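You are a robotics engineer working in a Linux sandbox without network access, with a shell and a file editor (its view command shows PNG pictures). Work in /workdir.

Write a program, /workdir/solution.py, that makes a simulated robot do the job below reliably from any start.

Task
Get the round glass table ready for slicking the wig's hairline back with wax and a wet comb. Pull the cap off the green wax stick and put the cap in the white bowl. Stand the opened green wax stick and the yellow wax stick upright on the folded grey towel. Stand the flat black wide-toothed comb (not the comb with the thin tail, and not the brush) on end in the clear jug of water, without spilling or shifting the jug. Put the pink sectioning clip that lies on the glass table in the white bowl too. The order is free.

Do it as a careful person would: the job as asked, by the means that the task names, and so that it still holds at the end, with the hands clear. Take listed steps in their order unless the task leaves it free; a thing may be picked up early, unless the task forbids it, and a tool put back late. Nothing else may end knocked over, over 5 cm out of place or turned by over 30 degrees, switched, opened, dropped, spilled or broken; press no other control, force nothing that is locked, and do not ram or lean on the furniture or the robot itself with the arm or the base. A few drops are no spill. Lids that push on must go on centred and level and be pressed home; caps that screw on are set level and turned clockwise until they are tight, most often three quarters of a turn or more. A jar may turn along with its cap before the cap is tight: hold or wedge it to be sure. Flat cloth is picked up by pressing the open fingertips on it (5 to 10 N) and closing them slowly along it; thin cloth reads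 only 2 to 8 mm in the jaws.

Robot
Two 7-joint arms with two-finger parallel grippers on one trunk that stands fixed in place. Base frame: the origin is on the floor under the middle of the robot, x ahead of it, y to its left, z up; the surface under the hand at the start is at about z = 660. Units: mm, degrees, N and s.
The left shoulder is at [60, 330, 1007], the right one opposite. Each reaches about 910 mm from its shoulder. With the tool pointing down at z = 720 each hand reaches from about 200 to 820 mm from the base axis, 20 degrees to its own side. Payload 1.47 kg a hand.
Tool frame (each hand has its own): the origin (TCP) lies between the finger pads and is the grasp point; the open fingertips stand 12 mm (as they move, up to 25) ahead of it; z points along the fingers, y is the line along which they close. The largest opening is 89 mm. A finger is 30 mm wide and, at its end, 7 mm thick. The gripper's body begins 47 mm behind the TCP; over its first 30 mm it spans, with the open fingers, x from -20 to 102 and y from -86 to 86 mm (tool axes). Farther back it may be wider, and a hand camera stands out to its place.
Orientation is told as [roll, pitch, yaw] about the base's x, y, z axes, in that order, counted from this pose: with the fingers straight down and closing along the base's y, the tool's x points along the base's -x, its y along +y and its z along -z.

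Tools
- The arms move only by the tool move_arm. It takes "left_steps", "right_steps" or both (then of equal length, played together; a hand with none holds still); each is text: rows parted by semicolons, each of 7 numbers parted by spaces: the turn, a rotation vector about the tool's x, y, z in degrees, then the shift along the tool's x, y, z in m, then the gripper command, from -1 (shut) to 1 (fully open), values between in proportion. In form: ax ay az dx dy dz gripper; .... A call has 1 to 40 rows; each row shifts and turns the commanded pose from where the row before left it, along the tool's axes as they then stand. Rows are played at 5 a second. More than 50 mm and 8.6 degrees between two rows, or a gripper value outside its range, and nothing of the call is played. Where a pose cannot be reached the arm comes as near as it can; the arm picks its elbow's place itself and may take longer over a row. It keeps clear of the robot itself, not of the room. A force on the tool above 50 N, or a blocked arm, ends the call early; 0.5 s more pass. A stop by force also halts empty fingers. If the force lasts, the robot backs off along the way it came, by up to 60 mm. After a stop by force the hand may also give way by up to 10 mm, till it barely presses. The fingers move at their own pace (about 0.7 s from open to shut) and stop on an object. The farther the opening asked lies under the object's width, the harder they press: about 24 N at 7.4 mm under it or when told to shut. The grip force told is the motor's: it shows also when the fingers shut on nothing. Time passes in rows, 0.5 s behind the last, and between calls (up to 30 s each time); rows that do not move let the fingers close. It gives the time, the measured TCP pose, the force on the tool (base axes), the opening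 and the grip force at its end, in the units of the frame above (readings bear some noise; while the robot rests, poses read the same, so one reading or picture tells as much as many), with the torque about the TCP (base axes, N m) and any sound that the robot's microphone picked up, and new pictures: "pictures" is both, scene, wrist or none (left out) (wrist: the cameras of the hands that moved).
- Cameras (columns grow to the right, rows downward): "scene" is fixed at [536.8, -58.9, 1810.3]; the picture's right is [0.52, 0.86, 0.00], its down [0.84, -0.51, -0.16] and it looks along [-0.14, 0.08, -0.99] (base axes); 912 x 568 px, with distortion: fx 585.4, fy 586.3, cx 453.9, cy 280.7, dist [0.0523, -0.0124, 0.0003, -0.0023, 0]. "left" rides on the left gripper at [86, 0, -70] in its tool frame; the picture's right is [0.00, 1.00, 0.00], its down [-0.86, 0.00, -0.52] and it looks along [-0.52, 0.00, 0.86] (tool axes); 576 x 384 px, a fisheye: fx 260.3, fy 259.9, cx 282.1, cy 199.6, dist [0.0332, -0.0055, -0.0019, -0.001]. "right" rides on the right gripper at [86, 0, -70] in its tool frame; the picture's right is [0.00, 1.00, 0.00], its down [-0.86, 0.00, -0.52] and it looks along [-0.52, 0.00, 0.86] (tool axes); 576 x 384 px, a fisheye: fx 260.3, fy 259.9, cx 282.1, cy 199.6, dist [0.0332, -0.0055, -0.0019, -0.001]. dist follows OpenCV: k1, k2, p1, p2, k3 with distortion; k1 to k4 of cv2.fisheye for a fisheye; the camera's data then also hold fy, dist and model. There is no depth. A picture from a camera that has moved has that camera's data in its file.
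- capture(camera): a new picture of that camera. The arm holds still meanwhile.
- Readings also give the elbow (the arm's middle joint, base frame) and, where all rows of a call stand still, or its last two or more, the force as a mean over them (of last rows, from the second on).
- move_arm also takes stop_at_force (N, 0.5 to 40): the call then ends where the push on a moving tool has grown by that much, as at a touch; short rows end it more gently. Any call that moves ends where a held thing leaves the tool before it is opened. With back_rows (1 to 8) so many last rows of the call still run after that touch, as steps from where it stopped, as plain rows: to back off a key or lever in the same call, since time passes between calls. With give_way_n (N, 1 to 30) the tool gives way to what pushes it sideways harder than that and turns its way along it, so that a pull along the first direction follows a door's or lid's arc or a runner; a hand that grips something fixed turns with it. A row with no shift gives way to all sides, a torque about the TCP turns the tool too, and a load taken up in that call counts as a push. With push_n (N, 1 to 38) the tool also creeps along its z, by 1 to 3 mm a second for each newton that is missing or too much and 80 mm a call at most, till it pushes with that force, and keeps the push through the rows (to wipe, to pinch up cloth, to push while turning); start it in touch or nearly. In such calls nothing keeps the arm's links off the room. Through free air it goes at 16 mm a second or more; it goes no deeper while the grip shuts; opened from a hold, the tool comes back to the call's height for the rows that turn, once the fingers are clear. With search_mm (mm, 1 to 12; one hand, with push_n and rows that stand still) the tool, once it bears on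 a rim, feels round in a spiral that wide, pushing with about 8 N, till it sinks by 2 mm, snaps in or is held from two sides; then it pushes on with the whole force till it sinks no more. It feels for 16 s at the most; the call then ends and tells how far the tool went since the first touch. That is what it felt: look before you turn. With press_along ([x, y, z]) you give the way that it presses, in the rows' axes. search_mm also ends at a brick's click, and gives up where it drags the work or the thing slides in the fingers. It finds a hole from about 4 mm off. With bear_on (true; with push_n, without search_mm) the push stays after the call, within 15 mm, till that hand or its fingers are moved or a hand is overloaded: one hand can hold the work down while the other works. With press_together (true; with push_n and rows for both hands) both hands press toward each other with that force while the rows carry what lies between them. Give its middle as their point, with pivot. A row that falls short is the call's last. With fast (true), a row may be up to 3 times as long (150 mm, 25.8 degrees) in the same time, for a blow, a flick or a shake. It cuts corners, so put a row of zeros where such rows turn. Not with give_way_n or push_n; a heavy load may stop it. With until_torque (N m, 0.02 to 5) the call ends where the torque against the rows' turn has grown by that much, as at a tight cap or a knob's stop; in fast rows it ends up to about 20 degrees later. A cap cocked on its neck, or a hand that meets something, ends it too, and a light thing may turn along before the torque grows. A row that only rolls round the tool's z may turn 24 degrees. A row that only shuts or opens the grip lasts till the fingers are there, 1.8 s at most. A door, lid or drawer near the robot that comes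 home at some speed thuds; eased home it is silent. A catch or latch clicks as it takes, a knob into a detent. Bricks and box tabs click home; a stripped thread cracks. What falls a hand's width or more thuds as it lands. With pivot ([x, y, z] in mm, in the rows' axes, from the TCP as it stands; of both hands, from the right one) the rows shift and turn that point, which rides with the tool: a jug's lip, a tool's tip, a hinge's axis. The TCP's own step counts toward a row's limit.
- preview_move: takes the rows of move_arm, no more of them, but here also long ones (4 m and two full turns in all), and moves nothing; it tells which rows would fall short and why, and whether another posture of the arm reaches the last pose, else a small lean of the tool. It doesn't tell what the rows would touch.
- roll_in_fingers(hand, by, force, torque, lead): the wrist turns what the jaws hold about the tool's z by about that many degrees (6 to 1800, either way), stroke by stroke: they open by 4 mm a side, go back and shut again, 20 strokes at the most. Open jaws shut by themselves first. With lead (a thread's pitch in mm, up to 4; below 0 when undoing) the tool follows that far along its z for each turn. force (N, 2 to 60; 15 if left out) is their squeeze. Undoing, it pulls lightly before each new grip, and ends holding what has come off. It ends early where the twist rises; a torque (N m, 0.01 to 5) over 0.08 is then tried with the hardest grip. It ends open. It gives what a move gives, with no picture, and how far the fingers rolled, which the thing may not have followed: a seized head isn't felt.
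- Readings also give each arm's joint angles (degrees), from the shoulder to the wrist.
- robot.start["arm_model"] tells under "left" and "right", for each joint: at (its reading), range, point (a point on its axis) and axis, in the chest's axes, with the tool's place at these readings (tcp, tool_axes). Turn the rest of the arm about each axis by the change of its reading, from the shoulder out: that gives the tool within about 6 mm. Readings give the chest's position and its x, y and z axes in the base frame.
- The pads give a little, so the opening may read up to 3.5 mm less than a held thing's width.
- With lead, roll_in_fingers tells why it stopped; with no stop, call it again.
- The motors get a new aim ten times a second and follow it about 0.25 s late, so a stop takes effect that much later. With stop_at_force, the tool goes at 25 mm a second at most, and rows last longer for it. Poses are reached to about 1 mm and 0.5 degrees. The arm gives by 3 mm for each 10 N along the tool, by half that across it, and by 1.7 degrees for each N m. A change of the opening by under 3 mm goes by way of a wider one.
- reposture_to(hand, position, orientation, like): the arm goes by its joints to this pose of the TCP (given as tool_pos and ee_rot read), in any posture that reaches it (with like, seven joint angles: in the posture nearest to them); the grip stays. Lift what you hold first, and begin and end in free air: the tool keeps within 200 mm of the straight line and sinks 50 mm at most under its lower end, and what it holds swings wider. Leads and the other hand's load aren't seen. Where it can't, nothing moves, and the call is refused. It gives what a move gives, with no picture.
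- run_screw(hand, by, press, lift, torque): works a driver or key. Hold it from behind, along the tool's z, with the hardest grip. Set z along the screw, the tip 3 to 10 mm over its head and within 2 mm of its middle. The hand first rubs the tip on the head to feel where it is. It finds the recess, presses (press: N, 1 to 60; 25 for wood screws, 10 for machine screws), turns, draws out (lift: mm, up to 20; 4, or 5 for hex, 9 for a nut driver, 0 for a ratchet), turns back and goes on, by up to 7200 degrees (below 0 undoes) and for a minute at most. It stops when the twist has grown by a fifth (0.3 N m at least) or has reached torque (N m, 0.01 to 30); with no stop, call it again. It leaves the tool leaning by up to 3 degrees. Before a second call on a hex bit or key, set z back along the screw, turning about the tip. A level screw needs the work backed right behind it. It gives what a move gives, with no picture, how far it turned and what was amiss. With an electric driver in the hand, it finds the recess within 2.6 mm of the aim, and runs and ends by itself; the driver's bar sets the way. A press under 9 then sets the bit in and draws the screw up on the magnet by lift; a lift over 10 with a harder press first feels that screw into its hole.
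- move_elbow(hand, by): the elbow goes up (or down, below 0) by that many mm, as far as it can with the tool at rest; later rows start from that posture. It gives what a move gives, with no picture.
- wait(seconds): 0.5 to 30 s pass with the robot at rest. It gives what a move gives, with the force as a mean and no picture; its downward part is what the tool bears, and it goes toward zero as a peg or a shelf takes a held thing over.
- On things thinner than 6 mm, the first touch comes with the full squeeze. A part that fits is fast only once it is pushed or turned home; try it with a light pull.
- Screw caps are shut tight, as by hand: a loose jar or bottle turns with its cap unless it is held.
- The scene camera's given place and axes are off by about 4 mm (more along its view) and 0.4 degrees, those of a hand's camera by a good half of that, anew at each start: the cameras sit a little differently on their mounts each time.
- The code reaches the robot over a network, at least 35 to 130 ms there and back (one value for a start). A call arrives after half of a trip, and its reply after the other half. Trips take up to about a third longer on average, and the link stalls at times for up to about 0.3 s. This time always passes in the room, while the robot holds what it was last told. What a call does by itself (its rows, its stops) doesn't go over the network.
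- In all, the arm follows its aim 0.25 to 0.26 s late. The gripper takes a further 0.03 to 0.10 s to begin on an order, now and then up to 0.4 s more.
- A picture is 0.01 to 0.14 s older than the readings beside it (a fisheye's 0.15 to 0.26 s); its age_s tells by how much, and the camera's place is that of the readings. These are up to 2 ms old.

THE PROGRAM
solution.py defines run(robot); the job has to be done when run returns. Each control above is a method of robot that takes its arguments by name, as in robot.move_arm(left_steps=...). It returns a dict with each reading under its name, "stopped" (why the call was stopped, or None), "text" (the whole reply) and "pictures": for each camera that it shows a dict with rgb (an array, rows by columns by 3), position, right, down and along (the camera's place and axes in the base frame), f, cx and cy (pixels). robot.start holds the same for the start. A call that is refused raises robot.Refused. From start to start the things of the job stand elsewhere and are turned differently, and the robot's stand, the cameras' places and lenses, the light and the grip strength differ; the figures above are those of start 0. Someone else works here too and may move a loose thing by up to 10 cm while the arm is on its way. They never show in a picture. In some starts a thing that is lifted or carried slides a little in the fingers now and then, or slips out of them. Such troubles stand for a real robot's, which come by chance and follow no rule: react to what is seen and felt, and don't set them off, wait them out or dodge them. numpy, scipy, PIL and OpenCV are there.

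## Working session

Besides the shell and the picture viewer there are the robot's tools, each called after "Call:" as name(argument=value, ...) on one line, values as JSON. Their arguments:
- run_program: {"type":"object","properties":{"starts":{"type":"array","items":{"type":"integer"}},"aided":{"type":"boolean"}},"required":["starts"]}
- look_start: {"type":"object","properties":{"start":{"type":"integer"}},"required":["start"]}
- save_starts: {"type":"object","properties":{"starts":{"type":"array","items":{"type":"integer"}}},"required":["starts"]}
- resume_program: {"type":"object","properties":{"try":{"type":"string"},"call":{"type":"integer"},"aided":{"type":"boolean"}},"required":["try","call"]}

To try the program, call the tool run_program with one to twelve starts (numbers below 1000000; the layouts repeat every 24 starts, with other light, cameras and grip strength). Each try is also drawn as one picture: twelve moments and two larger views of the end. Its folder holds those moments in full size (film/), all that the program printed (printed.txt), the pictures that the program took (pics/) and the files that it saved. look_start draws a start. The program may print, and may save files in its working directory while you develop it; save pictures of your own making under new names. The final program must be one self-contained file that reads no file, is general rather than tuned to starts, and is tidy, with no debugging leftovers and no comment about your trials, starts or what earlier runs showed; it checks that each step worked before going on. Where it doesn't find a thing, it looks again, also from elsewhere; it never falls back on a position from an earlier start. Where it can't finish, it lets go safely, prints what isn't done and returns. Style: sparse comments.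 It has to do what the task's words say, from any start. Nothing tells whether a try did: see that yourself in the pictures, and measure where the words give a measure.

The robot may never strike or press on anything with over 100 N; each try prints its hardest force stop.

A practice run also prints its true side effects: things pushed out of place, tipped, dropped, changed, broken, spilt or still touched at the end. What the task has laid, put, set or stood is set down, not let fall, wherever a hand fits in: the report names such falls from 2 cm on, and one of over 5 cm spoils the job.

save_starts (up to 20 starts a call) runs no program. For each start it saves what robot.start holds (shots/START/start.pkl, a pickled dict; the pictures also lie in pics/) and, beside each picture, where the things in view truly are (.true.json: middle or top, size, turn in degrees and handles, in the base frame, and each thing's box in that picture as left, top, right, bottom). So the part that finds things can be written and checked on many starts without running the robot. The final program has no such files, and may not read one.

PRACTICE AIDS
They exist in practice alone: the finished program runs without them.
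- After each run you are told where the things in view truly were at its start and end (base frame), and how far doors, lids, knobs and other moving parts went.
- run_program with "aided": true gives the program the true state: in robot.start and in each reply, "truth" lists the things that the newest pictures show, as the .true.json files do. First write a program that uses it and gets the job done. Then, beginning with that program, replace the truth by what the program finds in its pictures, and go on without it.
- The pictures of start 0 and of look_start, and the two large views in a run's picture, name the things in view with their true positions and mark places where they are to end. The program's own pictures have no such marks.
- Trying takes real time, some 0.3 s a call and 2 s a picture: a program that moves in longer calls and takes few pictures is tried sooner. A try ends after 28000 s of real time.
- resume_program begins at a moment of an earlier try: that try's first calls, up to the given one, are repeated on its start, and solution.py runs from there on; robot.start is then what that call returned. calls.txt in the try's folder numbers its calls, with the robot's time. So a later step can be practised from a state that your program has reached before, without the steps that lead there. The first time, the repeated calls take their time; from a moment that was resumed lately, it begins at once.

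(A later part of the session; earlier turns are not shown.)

```bash
cd /workdir && cat src/f_see.py src/f_eyes.py
```

```text
# ---------------------------------------------------------------- pictures

def ramp(value, zero, one):
    return np.clip((value - zero) / (one - zero), 0, 1)


def cone(low, high, low_radius, high_radius):
    circle = rz(np.arange(0.0, 360, 20))[:, :, 0]
    return np.r_[circle * low_radius + (0, 0, low), circle * high_radius + (0, 0, high)]


def box(xs, ys, zs):
    return np.array(list(product(xs, ys, zs)), float)


def finger_hulls(gap):
    tip, y = fingertip(gap), gap / 2
    pad = box((-14, 14), (y - 0.5, y + 10), (tip, tip - 42))
    link = np.r_[box((-14, 14), (y - 2, y + 19), [tip - 37]), box((-14, 14), (0.5 * y, 0.76 * y + 32), [tip - 72])]
    return [pad, link, pad * (1, -1, 1), link * (1, -1, 1)]


class View:
    """A picture as lightness, blueness and greenness, counted from those of the floor under the glass."""

    def __init__(self, picture, shift=0):
        self.camera, self.position = picture, np.add(picture["position"], shift)
        self.axes = np.array([picture[axis] for axis in ("right", "down", "along")])
        red, green, blue = cv2.split(np.log(cv2.GaussianBlur(picture["rgb"].astype(np.float32), (0, 0), 0.6) + 6))
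        self.colour = cv2.merge([(red + green + blue) / 3, blue - red, green - (red + blue) / 2])
        self.clear = np.ones(red.shape, np.float32)
        if picture["model"] == "fisheye":
            rows, columns = np.indices(red.shape)
            right, down = (columns - picture["cx"]) / picture["f"], (rows - picture["cy"]) / picture["f"]
            self.clear[(np.hypot(right, down) > 1.06) | (down > 0.61)] = 0
        self.shares, self.maps = {}, {}

    def project(self, points):
        x, y, z = np.moveaxis((points - self.position) @ self.axes.T, -1, 0)
        camera, k = self.camera, self.camera["dist"]
        if camera["model"] == "fisheye":
            radius = np.hypot(x, y) + 1e-9
            angle = np.minimum(np.arctan2(radius, z), 1.6)
            square = angle ** 2
            scale = angle * (1 + square * (k[0] + square * (k[1] + square * (k[2] + square * k[3])))) / radius
            u, v = x * scale, y * scale
        else:
            x, y = x / np.maximum(z, 1), y / np.maximum(z, 1)
            square = np.minimum(x * x + y * y, 2)
            scale = 1 + square * (k[0] + square * (k[1] + square * k[4]))
            u = x * scale + 2 * k[2] * x * y + k[3] * (square + 2 * x * x)
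            v = y * scale + 2 * k[3] * x * y + k[2] * (square + 2 * y * y)
        return np.stack([u * camera["f"] + camera["cx"], v * camera["fy"] + camera["cy"]], -1).astype(np.float32)

    def pixel_size(self, point):
        return np.linalg.norm(point - self.position) / self.camera["f"]

    def error(self, point):
        return 1.2 * self.pixel_size(point) + (2 if self.camera["model"] == "fisheye" else 4)

    def sample(self, image, points):
        return cv2.remap(image, self.project(points), None, cv2.INTER_LINEAR)

    def hide_hull(self, points):
        cv2.fillConvexPoly(self.clear, cv2.convexHull(self.project(points)).round().astype(np.int32), 0)

    def hide_plate(self):
        for y in np.linspace(-1, 1, 17)[1:] * PLATE_HALF[1]:
            self.hide_hull(box((0, PLATE_HALF[0]), (y - PLATE_HALF[1] / 8, y), (PLATE_TOP - 22, PLATE_TOP)))

    def hide_balls(self, balls):
        for ball, centre in zip(balls, self.project(balls[:, :3])):
            radius = ball[3] / self.pixel_size(ball[:3])
            cv2.circle(self.clear, centre.round().astype(int).tolist(), int(1.1 * radius + 3), 0, -1)

    def floor_colour(self):
        spots = box(range(250, 850, 10), range(-400, 400, 10), [TABLE])[None]
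        return np.median(self.sample(self.colour, spots)[self.sample(self.clear, spots) > 0.99], 0)

    def balance(self, floor):
        self.colour -= floor
        self.layers = np.dstack([self.colour * np.float32([1, 2, 3]), self.clear])
        light, blue, green = cv2.split(cv2.GaussianBlur(self.colour, (0, 0), 0.7))
        lit, neutral = ramp(light, -1.3, -0.9), ramp(np.abs(green + 0.02), 0.07, 0.045)
        vivid, cool = lit * ramp(green, 0.07, 0.15), ramp(blue, 0.165, 0.195) * ramp(light, 0.95, 0.8)
        matt = neutral * ramp(light, -0.7, -0.35) * ramp(light, 0.9, 0.65)
        self.shares = {
            "green": vivid * ramp(blue, -0.2, -0.1) * ramp(blue, 0.55, 0.4),
            "yellow": vivid * ramp(blue, -0.15, -0.3),
            "pink": lit * ramp(green, -0.18, -0.36) * ramp(blue, 0.3, 0.15),
            "blue": ramp(light, -1.7, -1.3) * ramp(blue, 0.4, 0.65),
            "white": neutral * (1 - cool) * ramp(light, 0.2, 0.55),
            "grey": matt * ramp(blue, 0.12, 0.17) * ramp(green, -0.004, -0.022),
            "water": matt * ramp(blue, 0.06, 0.14)}

    def evidence(self, colour):
        """From -1 to 1 for each pixel: does it show that colour? Zero where something may hide it."""
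        if colour not in self.maps:
            hiding = np.max([self.shares[other] for other in HIDDEN_BY[colour]], 0)
            hiding = cv2.dilate(hiding, np.ones((3, 3)))
            share = self.shares[colour]
            self.maps[colour] = self.clear * (share - (1 - share) * (1 - hiding))
        return self.maps[colour]

    def explain(self, colour, points):
        """Takes a known thing's outline out of the evidence for a colour that it shares with others."""
        hull = cv2.convexHull(self.project(points)).round().astype(np.int32)
        cv2.fillConvexPoly(self.evidence(colour), hull, 0)
        cv2.polylines(self.evidence(colour), [hull], True, 0, int(min(16 / self.pixel_size(points[0]), 30)) + 1)


HIDDEN_BY = {"green": ("yellow", "pink", "white"), "yellow": ("green", "pink", "white"), "blue": ("green", "white"),
             "pink": ("green", "yellow", "white"), "white": ("pink", "green", "water"),
             "grey": ("green", "yellow", "pink", "white"), "water": ("green", "yellow")}


# ---------------------------------------------------------------- finding things by their outlines

LABEL, TWIST_BASE = cone(15, 86, 23, 23), cone(0, 15, 23, 23)
# Convex parts as (colour, weight, corners), and attitudes as (axes, height of the middle, headings to try).
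Look = namedtuple("Look", "parts middle attitudes")
STICK_ATTITUDES = ((UPRIGHT, 52, (0,)), (LYING, 23, range(0, 360, 20)))
LOOKS = {
    "towel": Look([("grey", 1, np.r_[box((-112, -40, 40, 112), (-80, 0, 80), [53]), box((-116, 0, 116), (-84, 84), [20])])],
                  30, [(UPRIGHT, 30, range(0, 180, 15))]),
    "bowl": Look([("white", 1, cone(8, 56, 44, 65))], 35, [(UPRIGHT, 35, (0,))]),
    "jug": Look([("water", 1, cone(0, 59, 39, 42))], 30, [(UPRIGHT, 30, (0,))]),
    "bottle": Look([("blue", 1, cone(4, 90, 24, 24)), ("white", 0, cone(90, 110, 24, 23)),
                    ("white", 0.3, cone(110, 140, 23, 20))], 48, [(UPRIGHT, 48, (0,))]),
    "yellow": Look([("yellow", 1, LABEL), ("white", 0.6, TWIST_BASE), ("white", 0.6, cone(86, 110, 22.5, 19))],
                   52, STICK_ATTITUDES),
    "green": Look([("green", 1, LABEL), ("white", 0.6, TWIST_BASE), ("white", 0.6, cone(86, 105, 22.5, 21))],
                  52, STICK_ATTITUDES),
    "capped": Look([("green", 1, LABEL), ("white", 0.6, TWIST_BASE), ("green", 1, cone(88, 123, 24.5, 24.5))],
                   52, STICK_ATTITUDES),
    "cap": Look([("green", 1, cone(0, 34, 24.5, 24.5))], 17, [(UPRIGHT, 17, (0,)), (LYING, 24.5, range(0, 180, 30))]),
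    "clip": Look([("pink", 1, box((-55, 0, 55), (-6, 6), (0, 13)))], 7, [(UPRIGHT, 7, range(0, 180, 12))]),
}
GRID_STEP = 6
GRID = np.stack(np.meshgrid(np.arange(120.0, 960, GRID_STEP), np.arange(-760.0, 760, GRID_STEP), indexing="ij"), -1)
Sighting = namedtuple("Sighting", "pose score quality seen error")
NO_SIGHTING = Sighting(None, -np.inf, 0, 0, np.inf)


def match_water(view, hull):
    """Water has no colour of its own, but all round its outline it is bluer than what lies behind it."""
    loop = np.r_[hull, hull[:1]][:, 0]
    run = np.r_[0, np.cumsum(np.linalg.norm(np.diff(loop, axis=0), axis=1))]
    outline = np.stack([np.interp(np.arange(96) * run[-1] / 96, run, values) for values in loop.T], -1)
    rings = outline.mean(0) + (outline - outline.mean(0)) * np.linspace(0.8, 1.2, 6)[:, None, None]
    values = cv2.remap(view.layers, rings.astype(np.float32), None, cv2.INTER_LINEAR).reshape(2, 3, 24, 4, 4)
    inside, outside = values.mean((1, 3))
    clear, area = values[..., 3].min((0, 1, 3)), cv2.contourArea(hull) + 1
    pro = (clear * np.tanh((inside - outside) @ (1.4, 7, 0, 0))).mean()
    return area * np.array([pro, clear.mean() - pro, 0, 1, 1])


def match(view, parts, pose):
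    """Sums a picture's evidence as (for, against, colour spilling over the outline, area, area round the outline)."""
    corners = [carried(pose, part[2]) for part in parts]
    hulls = [cv2.convexHull(view.project(points)) for points in corners]
    if parts[0][0] == "water":
        return match_water(view, hulls[0])
    margin = int(np.clip(7 / view.pixel_size(pose[:3, 3]), 3, 16))
    every = np.concatenate(hulls)[:, 0]
    low, high = every.min(0).astype(int) - margin - 1, every.max(0).astype(int) + margin + 2
    first, last = np.maximum(low, 0), np.minimum(high, view.clear.shape[::-1])
    if (last <= first).any() or (high - low).max() > 600:
        return 0, 0, 0, 1, 1
    free, masks, sums = np.ones((high - low)[::-1], np.float32), {}, 0
    near_first = np.argsort([np.linalg.norm(points.mean(0) - view.position) for points in corners]).tolist()
    for rim, i in product((False, True), near_first):
        drawn, outline = np.zeros(free.shape, np.uint8), ((hulls[i] - low) * 16).astype(np.int32)
        if rim:
            cv2.polylines(drawn, [outline], True, 255, 2 * margin, shift=4)
        else:
            cv2.fillConvexPoly(drawn, outline, 255, cv2.LINE_AA, 4)
        masks[rim, i] = free * drawn / 255
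        free -= masks[rim, i]
    window = np.s_[first[1] - low[1]:last[1] - low[1], first[0] - low[0]:last[0] - low[0]]
    for i, (colour, weight, _) in enumerate(parts):
        values = view.evidence(colour)[first[1]:last[1], first[0]:last[0]]
        pro, inside, outside = np.maximum(values, 0), masks[False, i], masks[True, i]
        sums += weight * np.array([np.vdot(inside[window], pro), np.vdot(inside[window], pro - values),
                                   np.vdot(outside[window], pro), inside.sum() + 1, outside.sum() + 1])
    return sums


def climb(score, start, steps, rounds=4):
    """Pattern search for the best score."""
    best, top = np.array(start, float), score(start)
    moves = np.r_[np.diag(steps), -np.diag(steps)]
    for move_set in (moves[moves.any(1)] / 2 ** k for k in range(rounds)):
        for _ in range(12):
            before = top
            for move in move_set:
                if (value := score(best + move)) > top:
                    best, top = best + move, value
            if top == before:
                break
    return best


def nudged(pose, pivot, along, across, angle):
    return frame(pivot + rz(heading_of(pose[:, 1])) @ (across, along, 0), rz(angle)) @ frame(-pivot) @ pose


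def sighting(views, parts, pose):
    """Lets each picture vote on a pose, by as much of the thing as it can show."""
    pro, contra, spill, area, rim = np.array([match(view, parts, pose) for view in views]).T
    shown, support = (pro + contra) / area, pro / area * (1 - spill / rim)
    error = min(view.error(pose[:3, 3]) + 8 * max(0.85 - vote, 0) for view, vote in zip(views, support))
    return Sighting(pose, (2 * support - shown).sum(), support.sum() / (shown.sum() + 0.05), shown.max(), error)


def refit(views, kind, pose):
    look = LOOKS[kind]
    pivot, round_thing = carried(pose, [(0, 0, look.middle)])[0], kind not in ("towel", "clip") and upright(pose)
    pro, contra, _, area, _ = np.array([match(view, look.parts, pose) for view in views]).T
    shown = (pro + contra) / area
    useful = shown > 0.35 * shown.max()
    if not useful.any():
        return NO_SIGHTING
    views, weights = list(compress(views, useful)), (shown / np.sqrt(area))[useful]

    def score(change):
        return weights @ [match(view, look.parts, nudged(pose, pivot, *change)) for view in views] @ (1, -1, -1, 0, 0)

    best = climb(score, (0, 0, 0), (12, 12, 0 if round_thing else 10), 5)
    fitted = sighting(views, look.parts, nudged(pose, pivot, *best))
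    return fitted if fitted.quality > 0.25 else sighting(views, look.parts, pose)


def ribs(view, stick):
    """How ribbed a stick's neck looks, unless it is seen end-on; the stick's other end is smooth."""
    eye = (view.position - carried(stick, [(0, 0, 50)])[0]) @ stick[:3, :3]
    ring = 20.5 * rz(heading_of(eye) + np.arange(-65, 66, 5))[:, :, 0]
    neck = view.sample(view.layers, carried(stick, ring + box([0], [0], np.arange(87, 101))[:, None]))
    if neck[..., 3].mean() < 0.9 or abs(eye[2]) > 0.75 * np.hypot(*eye[:2]):
        return np.nan
    return np.median(np.abs(neck[2:, :, 0] - neck[:-2, :, 0]))


def best_of(sightings):
    return max(sightings, key=lambda seen: seen.score, default=NO_SIGHTING)


def peaks(strength, count, distance):
    strength, found = strength.copy(), []
    for _ in range(count):
        row, column = np.unravel_index(strength.argmax(), strength.shape)
        if strength[row, column] > 0:
            found.append((row, column))
            cv2.circle(strength, (int(column), int(row)), distance, 0, -1)
    return found


def within(points, zone):
    return np.linalg.norm(points - zone[0], axis=-1) < zone[1]


def search(views, kind, things, zone):
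    """Tries a thing in each attitude where its colour gathers; gives the best sighting."""
    look, guesses = LOOKS[kind], []
    size = max(np.ptp(look.parts[0][2][:, 1]), 30) / GRID_STEP
    loose = kind not in ("towel", "bowl", "jug", "bottle")
    for level, (axes, height, headings) in product((TABLE, TOWEL_TOP)[:1 + loose], look.attitudes):
        plane = np.dstack([GRID, np.full(GRID.shape[:2], level + height)])
        colour = sum(np.maximum(view.sample(view.evidence(look.parts[0][0]), plane), 0) for view in views)
        strength = ndimage.gaussian_filter(colour, size / 3.5) - 0.8 * ndimage.gaussian_filter(colour, size)
        for spot in peaks(strength * within(GRID, zone) - 0.02, 4, int(size)):
            centre = plane[spot]
            in_bowl = "bowl" in things and np.linalg.norm(centre[:2] - things["bowl"][:2, 3]) < 52
            if loose and level_under(centre[:2], things) != level or in_bowl and kind not in ("bowl", "cap", "clip"):
                continue
            rest, lift, turns = (LEANING, 30, range(0, 360, 15)) if in_bowl and kind == "clip" else (axes, 0, headings)
            centre = centre + (0, 0, lift + 4 * (in_bowl and kind == "cap"))
            poses = [frame(centre, rz(heading) @ rest) @ frame((0, 0, -look.middle)) for heading in turns]
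            guesses.append(best_of(sighting(views, look.parts, pose) for pose in poses))
    guesses.sort(key=lambda seen: -seen.score)
    return best_of(refit(views, kind, guess.pose) for guess in guesses[:4])
# ---------------------------------------------------------------- keeping track of things

THINGS = ("towel", "bowl", "jug", "bottle", "yellow", "green", "cap", "clip", "comb")
LOOKOUTS = ((380, 190), (380, -190), (640, 170), (640, -170))
ANYWHERE = ((300, 0), 720)
PLAIN = {"comb": 0.5, "jug": 0.55}


def capped(things):
    return ({"cap", "green"} <= set(things)
            and np.linalg.norm(things["cap"][:3, 3] - carried(things["green"], [(0, 0, CAP_SEAT)])[0]) < 20)


def is_open(stick, things):
    return stick != "green" or not capped(things)


def displacement(name, before, after):
    """The motion of a thing between two sightings, leaving out turns that make no difference to it."""
    axis = 0 if name in ("clip", "comb", "towel") else 2
    angle = 0 if abs(before[2, axis]) > 0.9 else wrap(heading_of(after[:, axis]) - heading_of(before[:, axis]))
    if name in ("clip", "towel", "cap"):
        angle = wrap(2 * angle) / 2
    a, b = middle(name, before), middle(name, after)
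    tipped = abs(abs(before[2, axis]) - abs(after[2, axis])) > 0.3
    return frame(b) @ frame(axes=rz(angle)) @ frame(-a), np.inf if tipped else np.linalg.norm(b - a) + abs(angle)


class Eyes:
    def __init__(self, body):
        self.body, self.things, self.errors = body, {}, {}
        self.floors, self.scene_shift = {}, np.zeros(3)
        self.empty_jug_views, self.sought = None, set()

    def view(self, camera, load=None):
        body = self.body
        view = View(body.robot.capture(camera=camera)["pictures"][camera], self.scene_shift * (camera == "scene"))
        view.hide_plate()
        for hand in HANDS:
            if hand == camera:
                for hull in finger_hulls(body.gap(hand)):
                    view.hide_hull(carried(body.pose(hand), hull))
            else:
                view.hide_balls(body.balls(hand))
        if load:
            for _, _, corners in COMB_PARTS if load[0] == "comb" else LOOKS[load[0]].parts:
                view.hide_hull(carried(load[1], corners))
        if camera not in self.floors:
            self.floors[camera] = view.floor_colour()
        view.balance(self.floors[camera])
        return view

    def expect(self, name, pose, error=20):
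        if name == "green" and capped(self.things):
            self.expect("cap", None if pose is None else pose @ frame((0, 0, CAP_SEAT)))
        if pose is None:
            self.things.pop(name, None)
        else:
            self.things[name], self.errors[name] = pose, error
            self.sought.discard(name)

    def sight(self, views, name, zone=None):
        """Refits a thing where it was, or looks for it in a zone; also gives the look that it matched."""
        things = self.things
        for colour, shared_with in {"jug": [("water", "towel")], "cap": [("green", "green")]}.get(name, ()):
            for view in views if shared_with in things else ():
                view.explain(colour, carried(things[shared_with], LOOKS[shared_with].parts[0][2]))
        if name == "comb":
            return search_comb(views, things, zone) if zone else refit_comb(views, things[name]), name
        return max(((search(views, kind, things, zone) if zone else refit(views, kind, things[name]), kind)
                    for kind in (("capped", "green") if name == "green" else (name,))), key=lambda pair: pair[0].score)

    def update(self, views, name, zone=None):
        plain = PLAIN.get(name, 0.4)
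        seen, kind = self.sight(views, name) if name in self.things else (NO_SIGHTING, name)
        gone = seen.quality < plain - 0.12 and seen.seen > 0.6
        if zone and seen.quality < plain + 0.08:
            found = self.sight(views, name, zone)
            if found[0].seen > 0.6 and found[0].score > seen.score + 0.2:
                seen, kind = found
        if seen.quality < plain:
            if gone:
                self.expect(name, None)
            return
        if (name not in self.things or seen.error < self.errors[name]
                or displacement(name, self.things[name], seen.pose)[1] > 2 * seen.error + 2 + 6 * (name == "towel")):
            self.expect(name, seen.pose, seen.error)
        if kind == "capped":
            self.expect("cap", self.things["green"] @ frame((0, 0, CAP_SEAT)))
        elif kind == "green" and capped(self.things):
            self.expect("cap", None)

    def comb_stands(self):
        return "comb" in self.things and abs(self.things["comb"][2, 0]) > 0.7

    def update_all(self, views, names, zone):
        for name in names:
            if not (name == "cap" and capped(self.things) or name == "comb" and self.comb_stands()):
                self.update(views, name, zone)

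    def align_scene(self, scene, *hands):
        """Corrects the scene camera's place by what the hands' cameras, which are truer, see too."""
        names, offsets = ("towel", "bowl", "yellow", "green", "clip"), []
        self.update_all([scene, *hands], names, ANYWHERE)
        for name in set(names) & set(self.things):
            far, near = (self.sight(views, name)[0] for views in ([scene], hands))
            if min(far.quality, near.quality, far.seen, near.seen) > 0.5:
                offsets.append(middle(name, near.pose) - middle(name, far.pose))
            self.errors[name] = np.inf
        self.scene_shift = np.median(offsets, 0) * (1, 1, 0) if offsets else np.zeros(3)
        scene.position += self.scene_shift

    def visit(self, spot, names):
        """Looks down on a spot with whichever hand gets there best, and parks that hand again."""
        body, options = self.body, []
        for hand, heading in product(HANDS, range(-90, 91, 30)):
            pose = frame((*spot, HOVER), pointing(heading, 31))
            options += [(cost, hand, q) for cost, q in
                        good_postures(body.arms[hand], body.room(self.things, hand), pose, OPEN)]
        if options:
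            _, hand, posture = min(options, key=lambda option: option[0])
            body.swing(hand, posture, self.things)
            view = self.view(hand)
            self.update_all([view], names, (view.position[:2], 320))
            body.swing(hand, HOME, self.things)

    def survey(self):
        """Finds everything with the arms parked, and goes looking for what does not show from there."""
        views = [self.view(camera) for camera in ("scene", *HANDS)]
        if not self.errors:
            self.align_scene(*views)
        self.update_all(views, THINGS, ANYWHERE)
        if self.comb_stands() and "jug" in self.things and new_in_jug(views, self.empty_jug_views, self.things["jug"]) < 0.5:
            self.expect("comb", None)
            self.update(views, "comb", ANYWHERE)
        for spot in LOOKOUTS:
            if missing := [name for name in THINGS if name not in self.things and name not in self.sought]:
                self.visit(spot, missing)
        self.sought = set(THINGS) - set(self.things)
        if "comb" in self.things and not self.comb_stands():
            self.empty_jug_views = views

    def look(self, hand, name, carrying=None):
        """Checks one thing with a hand's camera; with a load in the way, with all cameras."""
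        things = self.things
        if carrying:
            if name in things:
                views = [self.view(camera, carrying) for camera in ("scene", *HANDS)]
                self.update(views, name, (things[name][:2, 3], 140))
            return
        view = self.view(hand)
        self.update([view], name)
        if name in STICKS and name in things and not upright(things[name]) and is_open(name, things):
            other_way = things[name] @ frame((0, 0, 101), np.diag([1, -1, -1]))
            if ribs(view, other_way) > 1.3 * ribs(view, things[name]):
                self.expect(name, other_way)
```

```bash
cd /workdir && cat src/f_comb.py; cat dev/build.sh dev/trace.py dev/trace_eyes.py dev/inject.py dev/drop.sh dev/b_track.py; ls dev runs | head -150 | tr '\n' ' '
```

```text
# ---------------------------------------------------------------- finding the comb

# The comb may look darker or lighter than the floor, so it is told by its edges and by the pitch of its teeth.
PITCH = 7.33
TEETH = box(np.arange(66) * PITCH / 4 - 107, (-3, 3, 9, 15), [0])
COMB_PARTS = [(None, 1, box((-105, 8), (-20, 22), (-3, 3))), (None, 1, box((8, 105), (-23, 3), (-3, 3)))]
WAVE = np.exp(0.5j * np.pi * np.arange(16))


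def edge_probes():
    probes = []
    for a, b, count in (((-104, -19), (6, -19), 4), ((10, -18.5), (100, -22), 4),
                        ((105, -20), (105, 1), 2), ((100, 3), (12, -2), 4)):
        inward = rz(90)[:2, :2] @ np.subtract(b, a) / np.hypot(*np.subtract(b, a))
        line = np.linspace(a, b, 5 * count).reshape(count, 1, 5, 2)
        probes.append(line + np.array([1, 3, -1, -3])[:, None, None] * inward)
    return np.pad(np.concatenate(probes).reshape(-1, 2), ((0, 0), (0, 1)))


EDGES = edge_probes()


def comb_marks(view, poses):
    """How plainly a picture shows the edges and the teeth in each pose, and how much of them is in view."""
    edges = view.sample(view.layers, carried(poses, EDGES)).reshape(len(poses), -1, 2, 10, 4)
    sides = edges[..., :3].mean(3)
    contrast, edge_clear = np.linalg.norm(sides[:, :, 0] - sides[:, :, 1], axis=-1), edges[..., 3].min((2, 3))
    teeth = view.sample(view.layers, carried(poses, TEETH)).reshape(len(poses), -1, 4, 4)
    teeth_clear = teeth[:, 2:, :, 3] * teeth[:, :-2, :, 3]
    ripple = (np.tanh((teeth[:, 2:, :, 0] - teeth[:, :-2, :, 0]) / 0.06) * teeth_clear).mean(-1)
    edge_share, teeth_share = edge_clear.mean(1), teeth_clear.mean((1, 2))
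    return ((edge_clear * contrast / (contrast + 0.15)).mean(1) / np.maximum(edge_share, 0.6),
            np.abs(ripple.reshape(-1, 4, 16) @ WAVE).mean(1) / 10 / np.maximum(teeth_share, 0.3),
            (edge_share + teeth_share) / 2)


def fit_comb(view, guess):
    """The best pose near a guess, from one picture."""
    def moved(changes):
        return guess @ frame(changes * (1, 1, 0), rz(changes[..., 2]))

    def score(changes):
        edges, teeth, _ = comb_marks(view, moved(changes))
        return edges + teeth - 0.002 * np.abs(changes[:, 0])

    changes = box(range(-14, 15, 7), np.arange(-15, 16, 2.5), np.arange(-7.5, 8, 2.5))
    pose = moved(climb(lambda change: score(change[None])[0], changes[score(changes).argmax()], (4, 1.5, 1), 3))
    edges, teeth, seen = (values[0] for values in comb_marks(view, pose[None]))
    return Sighting(pose, (edges + teeth) * seen, min(edges, 0.25 + teeth), seen, view.error(pose[:3, 3]) + 8 * (1 - seen))


def refit_comb(views, guess):
    seen = [fit_comb(view, guess) for view in views if comb_marks(view, guess[None])[2][0] > 0.3]
    best = max(seen, key=lambda one: one.quality - 0.02 * one.error, default=NO_SIGHTING)
    return best._replace(score=sum(one.score for one in seen))


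def search_comb(views, things, zone):
    step, guesses = 2, []
    grid = np.stack(np.meshgrid(np.arange(360) * step + 120.0, np.arange(720) * step - 720.0, indexing="ij"), -1)
    frequencies = np.stack(np.meshgrid(*(np.fft.fftfreq(n, step) for n in grid.shape[:2]), indexing="ij"), -1)
    levels = np.full(grid.shape[:2], TABLE + 3)
    if "towel" in things:
        levels[on_towel(grid, things)] = TOWEL_TOP + 3
    spectra = []
    for view in views:
        light, clear = (view.sample(image, np.dstack([grid, levels])) for image in (view.colour[..., 0], view.clear))
        spectra.append(fft.fft2(clear * np.tanh((light - cv2.GaussianBlur(light, (0, 0), 1.5)) / 0.03)))
    headings, strength = np.arange(0, 180, 7.5), []
    for heading in headings:
        along, across = np.moveaxis(frequencies @ rz(heading)[:2, :2], -1, 0)
        band = np.exp(-2 * np.pi ** 2 * ((30 * (along - 1 / PITCH)) ** 2 + (9 * across) ** 2)).astype(np.float32)
        strength.append(sum(np.abs(fft.ifft2(band * spectrum)) for spectrum in spectra))
    for spot in peaks(np.max(strength, 0) * within(grid, zone), 3, 30):
        centre = frame((*grid[spot], levels[spot]), rz(headings[np.argmax([layer[spot] for layer in strength])]))
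        ways = [centre @ frame(axes=np.diag([x, y, x * y])) @ frame((48, -6, 0)) for x, y in product((1, -1), repeat=2)]
        guesses += [refit_comb(views, way) for way in ways]
    return best_of(guesses)


def new_in_jug(views, earlier, jug):
    """How much of something slender, leaning in the jug, has appeared since the earlier pictures."""
    leanings = np.array([frame(jug[:3, 3], rz(heading)) @ frame((foot, 0, 4), ry(np.degrees(np.arctan2(rim - foot, 111))))
                         for heading, foot, rim in product(range(0, 360, 8), (-28, -10, 8, 24), (20, 32, 44))])
    points = carried(leanings, box((-3, 3), (-5, 5), range(20, 200, 10)))
    changed = shown = 0
    for now, then in zip(views, earlier):
        now, then = now.sample(now.layers, points), then.sample(then.layers, points)
        clear = now[..., 3] * then[..., 3]
        changed = changed + (clear * ramp(np.linalg.norm(now - then, axis=-1), 0.1, 0.25)).mean(1)
        shown = shown + clear.mean(1)
    return (changed / (shown + 0.2)).max()
#!/bin/bash
# usage: build.sh stub|dev|final
cd /workdir
case $1 in
 stub) F="src/a_geom.py src/b_arm.py src/d_body.py src/e_plan.py dev/stub.py src/g_job.py dev/trace.py";;
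 dev) F="src/a_geom.py src/b_arm.py src/d_body.py src/e_plan.py src/f_see.py src/f_comb.py src/f_eyes.py src/g_job.py dev/truth.py dev/trace.py dev/trace_eyes.py";;
 final) F="src/a_geom.py src/b_arm.py src/d_body.py src/e_plan.py src/f_see.py src/f_comb.py src/f_eyes.py src/g_job.py";;
esac
python - $F <<'P'
import sys
open('solution.py','w').write('\n\n\n'.join(open(f).read().strip('\n') for f in sys.argv[1:])+'\n')
P
python -c "import ast;ast.parse(open('solution.py').read())" && wc -l solution.py
# ---------------------------------------------------------------- DEV: tracing
import builtins as _b, pickle as _pk2
_LOG=open('log.txt','w',buffering=1); _MOVES=open('moves.pkl','wb',buffering=0)
def print(*a):
    _b.print(*a,file=_LOG)
    if not str(a[0]).startswith(('   ','t')): _b.print(*a)
def _trace():
    play,ns,sw,gl,cf=Body.play,Job.next_step,Body.swing,Body.glide,Body.can_follow
    def play2(s,hand,rows,**o):
        ok=play(s,hand,rows,**o);r=s.reading
        extra=[l[-110:] for l in r['text'].split('\n') if 'heard' in l or 'reach' in l]
        st=(r['stopped'] or '')
        if not ok or extra: print('   t%.0f %s %s gap %.1f %s %s'%(r['time'],hand[0],np.round(r[hand+'_tool_pos']),s.gap(hand),'touch' if 'as much as was asked' in st else st[:150],extra or ''))
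        return ok
    def gl2(s,hand,*poses,**o):
        q,aim=s.joints(hand),s.aim[hand];ok=gl(s,hand,*poses,**o)
        _pk2.dump((hand,q,aim,poses,o,s.joints(hand),ok),_MOVES)
        return ok
    def cf2(s,hand,*poses):
        ok=cf(s,hand,*poses)
        if not ok: print('   cannot follow',hand,s.joints(hand).round());_pk2.dump((hand,s.joints(hand),s.aim[hand],poses,'preview',None,ok),_MOVES)
        return ok
    def ns2(s):
        n,p=ns(s)
        if n: print('t%.0f STEP %s %s cost %.1f %s'%(s.body.reading['time'],n,p.hand,p.cost,'slide' if p.slide is not None else p.home))
        return n,p
    def sw2(s,hand,goal,things):
        sw(s,hand,goal,things)
        if np.abs(s.joints(hand)-goal).max()>12: print('   swing off',hand,goal.round(),s.joints(hand).round())
    Body.play,Job.next_step,Body.swing,Body.glide,Body.can_follow=play2,ns2,sw2,gl2,cf2
_trace()
# ---------------------------------------------------------------- DEV: tracing the eyes
def _trace_eyes():
    import time
    init,sight,update,look,survey,visit=Eyes.__init__,Eyes.sight,Eyes.update,Eyes.look,Eyes.survey,Eyes.visit
    S={'replies':[],'tag':'','truth':{},'last':None}
    class Spy:
        def __init__(s,r): s.r=r
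        def __getattr__(s,k): return getattr(s.r,k)
        def reposture_to(s,**k):
            try: return s.r.reposture_to(**k)
            except s.r.Refused as e: print('   refused',k['hand'],np.round(k['position']),np.round(k['like']),str(e)[:150]);raise
        def capture(s,camera):
            r=s.r.capture(camera=camera);S['replies'].append(r);return r
    def init2(s,body): body.robot=Spy(body.robot);init(s,body)
    def flush(s):
        if S['replies']:
            S['truth']=true_things(record(s.body,S['replies'],S['tag']));S['replies']=[]
            print('   look%02d %s t%.0f cpu%.0f shift %s'%(_COUNT[0]-1,S['tag'],s.body.reading['time'],time.process_time(),s.scene_shift.round()))
    def sight2(s,views,name,anywhere=None):
        flush(s);out=sight(s,views,name,anywhere);S['last']=(S['last'] or '')+' %s%s q%.2f s%.2f v%.1f e%.1f'%('ANY ' if anywhere else '',out[1],out[0].quality,out[0].seen,out[0].score,out[0].error);return out
    def update2(s,views,name,anywhere=None):
        flush(s);S['last']=None;old=s.things.get(name);update(s,views,name,anywhere);new=s.things.get(name);t=S['truth'].get(name)
        msg='LOST' if new is None else 'kept' if new is old else 'at %s'%new[:3,3].round()
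        if new is not None and t is not None: msg+=' ERR %.0f'%np.hypot(*(new[:2,3]-t[:2,3]))
        print('      %s:%s -> %s'%(name,S['last'],msg))
    def tagged(f,tag):
        def g(s,*a,**k):
            S['tag']=tag(*a,**k);return f(s,*a,**k)
        return g
    Eyes.__init__,Eyes.sight,Eyes.update=init2,sight2,update2
    Eyes.look=tagged(look,lambda hand,name,carrying=None:'%s %s %s'%(hand,name,carrying[0] if carrying else '-'))
    Eyes.survey=tagged(survey,lambda:'survey');Eyes.visit=tagged(visit,lambda *a:'tour')
    nij=new_in_jug
    def nij2(*a):
        v=nij(*a);print('      new in jug %.2f'%v);return v
    globals()['new_in_jug']=nij2
_trace_eyes()
# ---------------------------------------------------------------- DEV: drops on purpose
_DROPS=__DROPS__
def _inject():
    carry=Job.carry;done=set()
    def carry2(s,name,hand,*poses):
        if name in _DROPS and name not in done and len(poses)==2:
            done.add(name);b=s.body
            rng=np.random.default_rng(int(abs(sum(b.robot.start['left_tool_pos']))*10)+len(name)+__SEED__)
            rows=b.rows(hand,poses,22)[:40];k=int(rng.integers(2,len(rows)))
            s.eyes.expect(name,None)
            if name in STICKS:
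                k=min(k,28);rows=rows[:k]+[[0,(7 if b.aim[hand][2,2]<-.8 else -7)*np.sign(b.aim[hand][2,0]+.01),0,0,0,0]]*5+STILL;k+=7
            a=b.steps(hand,rows[:k])[hand+'_steps'];b.opening[hand]=OPEN;c=b.steps(hand,(rows[k:k+3]+STILL)[:40-k])[hand+'_steps']
            b.reading=b.robot.move_arm(**{hand+'_steps':a+'; '+c});b.aim[hand]=b.pose(hand)
            print('DROP',name,k,len(rows),b.pose(hand)[:3,3].round())
            raise Mishap(f"the {name} slipped out of the fingers")
        return carry(s,name,hand,*poses)
    Job.carry=carry2
_inject()
#!/bin/bash
cd /workdir; dev/build.sh dev >/dev/null; sed "s/__DROPS__/$1/; s/__SEED__/${2:-0}/" dev/inject.py >> solution.py; wc -l solution.py
exec(open('dev/bench.py').read())
np.set_printoptions(precision=0,suppress=True,linewidth=170)
def moves(run):
    f=open(run+'/moves.pkl','rb')
    while True:
        try: yield pickle.load(f)
        except EOFError: return
def predict(arm,q,aim,poses,pace=22):
    Q=[q[None]];now=aim
    for p in poses:
        d,a=apart(now,p);n=int(max(1,np.ceil(d/pace),np.ceil(4*a/pace)))
        for s in between(now,p,np.arange(1,n+1)/n): Q.append(arm.track(Q[-1],s[None]))
        now=p
    return np.concatenate(Q)
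if __name__=='__main__':
  E=[]
  for run in sorted(glob.glob('runs/01[2-9]_*')):
    for hand,q,aim,poses,o,q2,ok in moves(run):
        if o=='preview' or 'stop_at_force' in o or 'push_n' in o: continue
        arm=BODY.arms[hand];Q=predict(arm,q,aim,poses)
        if len(Q)<14: continue
        e=np.linalg.norm(arm.chain(Q[-1])[1]-arm.chain(q2)[1]);E.append(e)
        if e>70 or not ok: print(run[5:],hand[0],len(Q),ok,'elbow err %.0f'%e,q,'->',Q[-1],q2,'min margin %.0f'%np.minimum(Q-arm.low,arm.high-Q).min())
  print(len(E),np.percentile(E,[50,75,90,95,99]));print(arm.low,arm.high)
dev: am.py b_close.py b_comb.py b_err.py b_grad.py b_jug.py b_lying.py b_plan.py b_rib.py b_search.py b_survey.py b_track.py bench.py build.sh cam.py drop.sh inject.py jugdata.py kin0.py knuck.py layouts.py layouts_db.py layplot.py looks.py m1.py mont.py movefit.py plantest.py show.py show2.py stats.py stub.py trace.py trace_eyes.py truth.py  runs: 003_start0 004_start0 005_start0 006_start0 007_start19 008_start0 009_start1 009_start2 009_start3 009_start4 009_start5 009_start6 009_start7 009_start8 010_start11 010_start15 010_start17 010_start19 010_start23 010_start3 010_start5 010_start9 011_start48 011_start49 012_start49 012_start50 012_start51 012_start52 012_start53 012_start54 013_start55 013_start56 013_start57 013_start58 014_start59 014_start60 014_start61 014_start62 015_start63 015_start64 015_start65 015_start66 015_start67 016_start68 016_start69 016_start70 016_start71 016_start72 016_start73 016_start74 016_start75 016_start76 016_start77 016_start78 016_start79 
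```

```bash
cd /workdir && cat dev/bench.py dev/truth.py; python dev/b_track.py; grep -v '^      ' runs/016_start75/log.txt | tail -40
```

```text
import sys,time,collections;sys.path.insert(0,'dev')
from looks import *;from mont import mont
import os
exec(''.join(open(f).read()+'\n' for f in ['src/a_geom.py','src/b_arm.py','src/d_body.py','src/e_plan.py','src/f_see.py','src/f_comb.py','src/f_eyes.py','src/g_job.py'] if os.path.exists(f)))
_src=open('dev/stub.py').read();exec(_src[:_src.index('_COUNT')])
_st=pickle.load(open('shots/0/start.pkl','rb'))
class _R: start=_st
BODY=Body(_R)
RUNS=sorted(glob.glob('runs/00[89]_*')+glob.glob('runs/010_*'))
COMB_PARTS=[(0,0,box((-105,8),(-19,21),[0])),(0,0,np.array([(8,-18,0),(8,-2,0),(105,-22,0),(105,3,0)]))]
def views_of(d,floors,cams=None):
    BODY.reading=d;out=[]
    for cam,p in d['pictures'].items():
        if cams and cam not in cams: continue
        v=View(p);v.hide_plate()
        for h in HANDS:
            if h==cam:
                for hull in finger_hulls(BODY.gap(h)): v.hide_hull(carried(BODY.pose(h),hull))
            else: v.hide_balls(BODY.balls(h))
        if cam not in floors: floors[cam]=v.floor_colour()
        v.balance(floors[cam]);v.name=cam;out.append(v)
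    return out
def paint(v,poses=()):
    im=(255*(v.camera['rgb'][...,::-1]/255.)**.7).astype(np.uint8).copy();im[v.clear==0]//=2;im[v.clear==0,2]+=60
    for kind,pose in poses:
        if pose is None: continue
        for part in (LOOKS[kind].parts if kind in LOOKS else COMB_PARTS): cv2.polylines(im,[(cv2.convexHull(v.project(carried(pose,part[2])))*16).astype(np.int32)],True,(0,255,255),1,cv2.LINE_AA,4)
    return im
def classes(v):
    col=dict(water=(255,160,60),grey=(150,150,150),white=(255,255,255),green=(0,255,0),yellow=(0,255,255),pink=(255,0,255),blue=(255,0,0));im=np.zeros(v.clear.shape+(3,),np.float32)
    for k,c in col.items(): s=v.shares[k][...,None];im=im*(1-s)+s*np.array(c)
    return (im*(.4+.6*v.clear[...,None])).astype(np.uint8)
# ---------------------------------------------------------------- DEV: truth stub and recorder
import pickle as _pk
_N={'green':'green hair wax stick','yellow':'yellow hair wax stick','bowl':'tint bowl','towel':'folded hand towel','comb':'wide-tooth comb','jug':'water jug','clip':'sectioning clip','cap':'wax stick cap','bottle':'foam mousse bottle'}
def true_things(truth):
    T={t['name']:t for t in truth};out={}
    for n,full in _N.items():
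        t=T.get(full)
        if t is None: continue
        c=np.array(t['centre'],float);y=t.get('yaw',0);tilt=t.get('tilt',0);lo=t['foot_top_z'][0]
        if n in('green','yellow'):
            b=T.get(n+' wax stick twist base')
            if tilt<20: out[n]=frame((c[0],c[1],c[2]-58),rz(y))
            elif b:
                ax=np.array(b['axis']);ax/=np.linalg.norm(ax);x=np.cross([0,0,1.],ax);x/=np.linalg.norm(x)
                out[n]=frame(c-58*ax,np.c_[x,np.cross(ax,x),ax])
        elif n=='cap':
            if tilt<45 or tilt>135: out[n]=frame(c-(0,0,17),rz(y))
            else:
                R=rz(y)@ry(90); out[n]=frame(c-17*R[:,2],R)
        elif n=='jug': out[n]=frame((*(c-10*rz(y)[:,0])[:2],660),rz(y))
        elif n=='comb':
            if t['foot_top_z'][1]-lo>120: out[n]=frame(c,ry(-90))
            else: out[n]=frame(c,rz(y+180)@np.diag([1.,-1,-1]) if tilt<90 else rz(y+180))
        elif n=='clip': out[n]=frame((c[0],c[1],lo),rz(y))
        else: out[n]=frame((c[0],c[1],660),rz(y))
    return out
_COUNT=[0]
def record(body,replies,tag):
    d={k:v for k,v in body.reading.items() if k not in('pictures','text','truth')};d['tag']=tag;d['pictures']={};d['truth']={}
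    for r in replies:
        for c,p in r['pictures'].items():
            p=dict(p);p['rgb']=cv2.imencode('.png',p['rgb'])[1];d['pictures'][c]=p
        d['truth'].update({t['name']:t for t in r.get('truth',[])})
    _pk.dump(d,open('look%02d.pkl'%_COUNT[0],'wb'));_COUNT[0]+=1
    return list(d['truth'].values())
012_start51 l 45 False elbow err 223 [-74.  41.  66. 158. 101. -28. -27.] -> [ -54.   65.   80.  102.   36.   48. -109.] [-104.   49.  105.  153.  132.  -54.  -50.] min margin 23
012_start52 r 39 False elbow err 32 [ 26.  61. -29.  79.  34.  49. 120.] -> [ 78.  22. -48. 146. -42. -32.  39.] [ 63.  23. -39. 136.  -6.  -2.  78.] min margin 34
014_start59 r 38 False elbow err 244 [ 54.  53.  22.  93. -42.  34.  63.] -> [-5. 61. 50. 66. 55. 65. 70.] [ 49.  37.  30.  96. -33.  46.  56.] min margin 57
016_start72 l 15 False elbow err 149 [ 37.  55.  23.  88. -27.  43.  24.] -> [ 63.   8. -20. 163. -24. -34.   9.] [ 31.  37.  27. 101. -24.  42.  22.] min margin 18
016_start72 l 36 False elbow err 212 [  8.  33. -19. 126.  37.  33.  27.] -> [ 21.  41.  16.  96. -18. -25.   2.] [ 28.  -1. -16. 137.   9.  22.  40.] min margin 44
016_start74 r 33 False elbow err 69 [ 39.  45.  33. 110. -42.  47.  -8.] -> [ 43.  42. -19.  93. -14. -25.  24.] [ 33.  31.  41. 112. -32.  57. -16.] min margin 60
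016_start75 l 45 False elbow err 222 [-73.  40.  66. 158. 102. -27. -28.] -> [ -54.   65.   80.  102.   36.   48. -110.] [ -52.  118.  126.  115.  102.  -52. -175.] min margin 23
016_start77 r 21 False elbow err 76 [ 25.  66.   4.  64.  -1.  40. -14.] -> [34. 31.  4. 98. 17. 78. 31.] [29. 45.  3. 79.  2. 58.  1.] min margin 52
016_start77 l 42 False elbow err 256 [ 38.  16.  -9. 157. -23.  25. -16.] -> [ 22.  39. -22.  74.  19.   9.  -5.] [ 38. -13.  -6. 158. -16.  52. -24.] min margin 22
180 [  2.   4.   7.  28. 228.]
[-175. -116. -175.   -3. -175.  -95. -175.] [175. 118. 175. 181. 175. 178. 175.]
   t128 r [439. 218. 796.] gap 45.2 touch 
   look10 survey t139 cpu27 shift [12. -4.  0.]
t139 STEP yellow right cost 0.4 towel
   look11 right yellow - t149 cpu32 shift [12. -4.  0.]
   look12 right yellow - t152 cpu32 shift [12. -4.  0.]
   look13 right yellow - t154 cpu32 shift [12. -4.  0.]
   look14 right towel yellow t166 cpu33 shift [12. -4.  0.]
   t171 r [425. 105. 799.] gap 44.8 touch 
   look15 survey t181 cpu34 shift [12. -4.  0.]
t181 STEP clip right cost 6.8 bowl
   look16 right clip - t192 cpu36 shift [12. -4.  0.]
   look17 right clip - t194 cpu36 shift [12. -4.  0.]
   look18 right clip - t196 cpu37 shift [12. -4.  0.]
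   t201 r [ 631. -118.  686.] gap 42.1 touch 
   look19 right bowl clip t210 cpu37 shift [12. -4.  0.]
   t218 r [ 374. -138.  739.] gap 12.1 touch 
   look20 survey t229 cpu38 shift [12. -4.  0.]
t229 STEP comb left cost 7.1 jug
   look21 left comb - t244 cpu42 shift [12. -4.  0.]
   look22 left comb - t247 cpu42 shift [12. -4.  0.]
   look23 left comb - t249 cpu43 shift [12. -4.  0.]
   t254 l [271. 366. 685.] gap 49.7 touch 
   t265 l [ 561.  140. 1016.] gap 25.1  ['as the arm can: row 38 (row 38: joint 2, 7 at its end (1 is at the shoulder); short by 4.0 mm and 2.0 degrees)']
   t266 l [ 561.  138. 1017.] gap 25.1  [' as the arm can: row 1 (row 1: joint 2, 7 at its end (1 is at the shoulder); short by 12.0 mm and 5.0 degrees)']
   t270 l [ 560.  136. 1003.] gap 25.1  ['r as the arm can: row 5 (row 5: joint 2, 7 at its end (1 is at the shoulder); short by 6.0 mm and 1.0 degrees)']
   t271 l [558. 135. 988.] gap 25.1  ['r as the arm can: row 5 (row 5: joint 2, 7 at its end (1 is at the shoulder); short by 6.0 mm and 1.0 degrees)']
   t273 l [557. 134. 973.] gap 25.1  ['r as the arm can: row 5 (row 5: joint 2, 7 at its end (1 is at the shoulder); short by 5.0 mm and 1.0 degrees)']
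   t274 l [557. 135. 973.] gap 41.9  ['heard: thud']
   t275 l [547. 153. 977.] gap 41.9  ['r as the arm can: row 4 (row 4: joint 2, 7 at its end (1 is at the shoulder); short by 8.0 mm and 1.0 degrees)']
Looking again: the comb had to be put down where it was.
   look24 survey t286 cpu46 shift [12. -4.  0.]
t286 STEP comb left cost 7.2 jug
   look25 left comb - t302 cpu53 shift [12. -4.  0.]
   look26 left comb - t304 cpu54 shift [12. -4.  0.]
   look27 left comb - t306 cpu54 shift [12. -4.  0.]
   t311 l [784. 233. 685.] gap 49.5 touch 
   look28 left jug comb t320 cpu55 shift [12. -4.  0.]
   t331 l [622.  44. 854.] gap 26.4 touch 
   look29 survey t343 cpu55 shift [12. -4.  0.]
Done.
```

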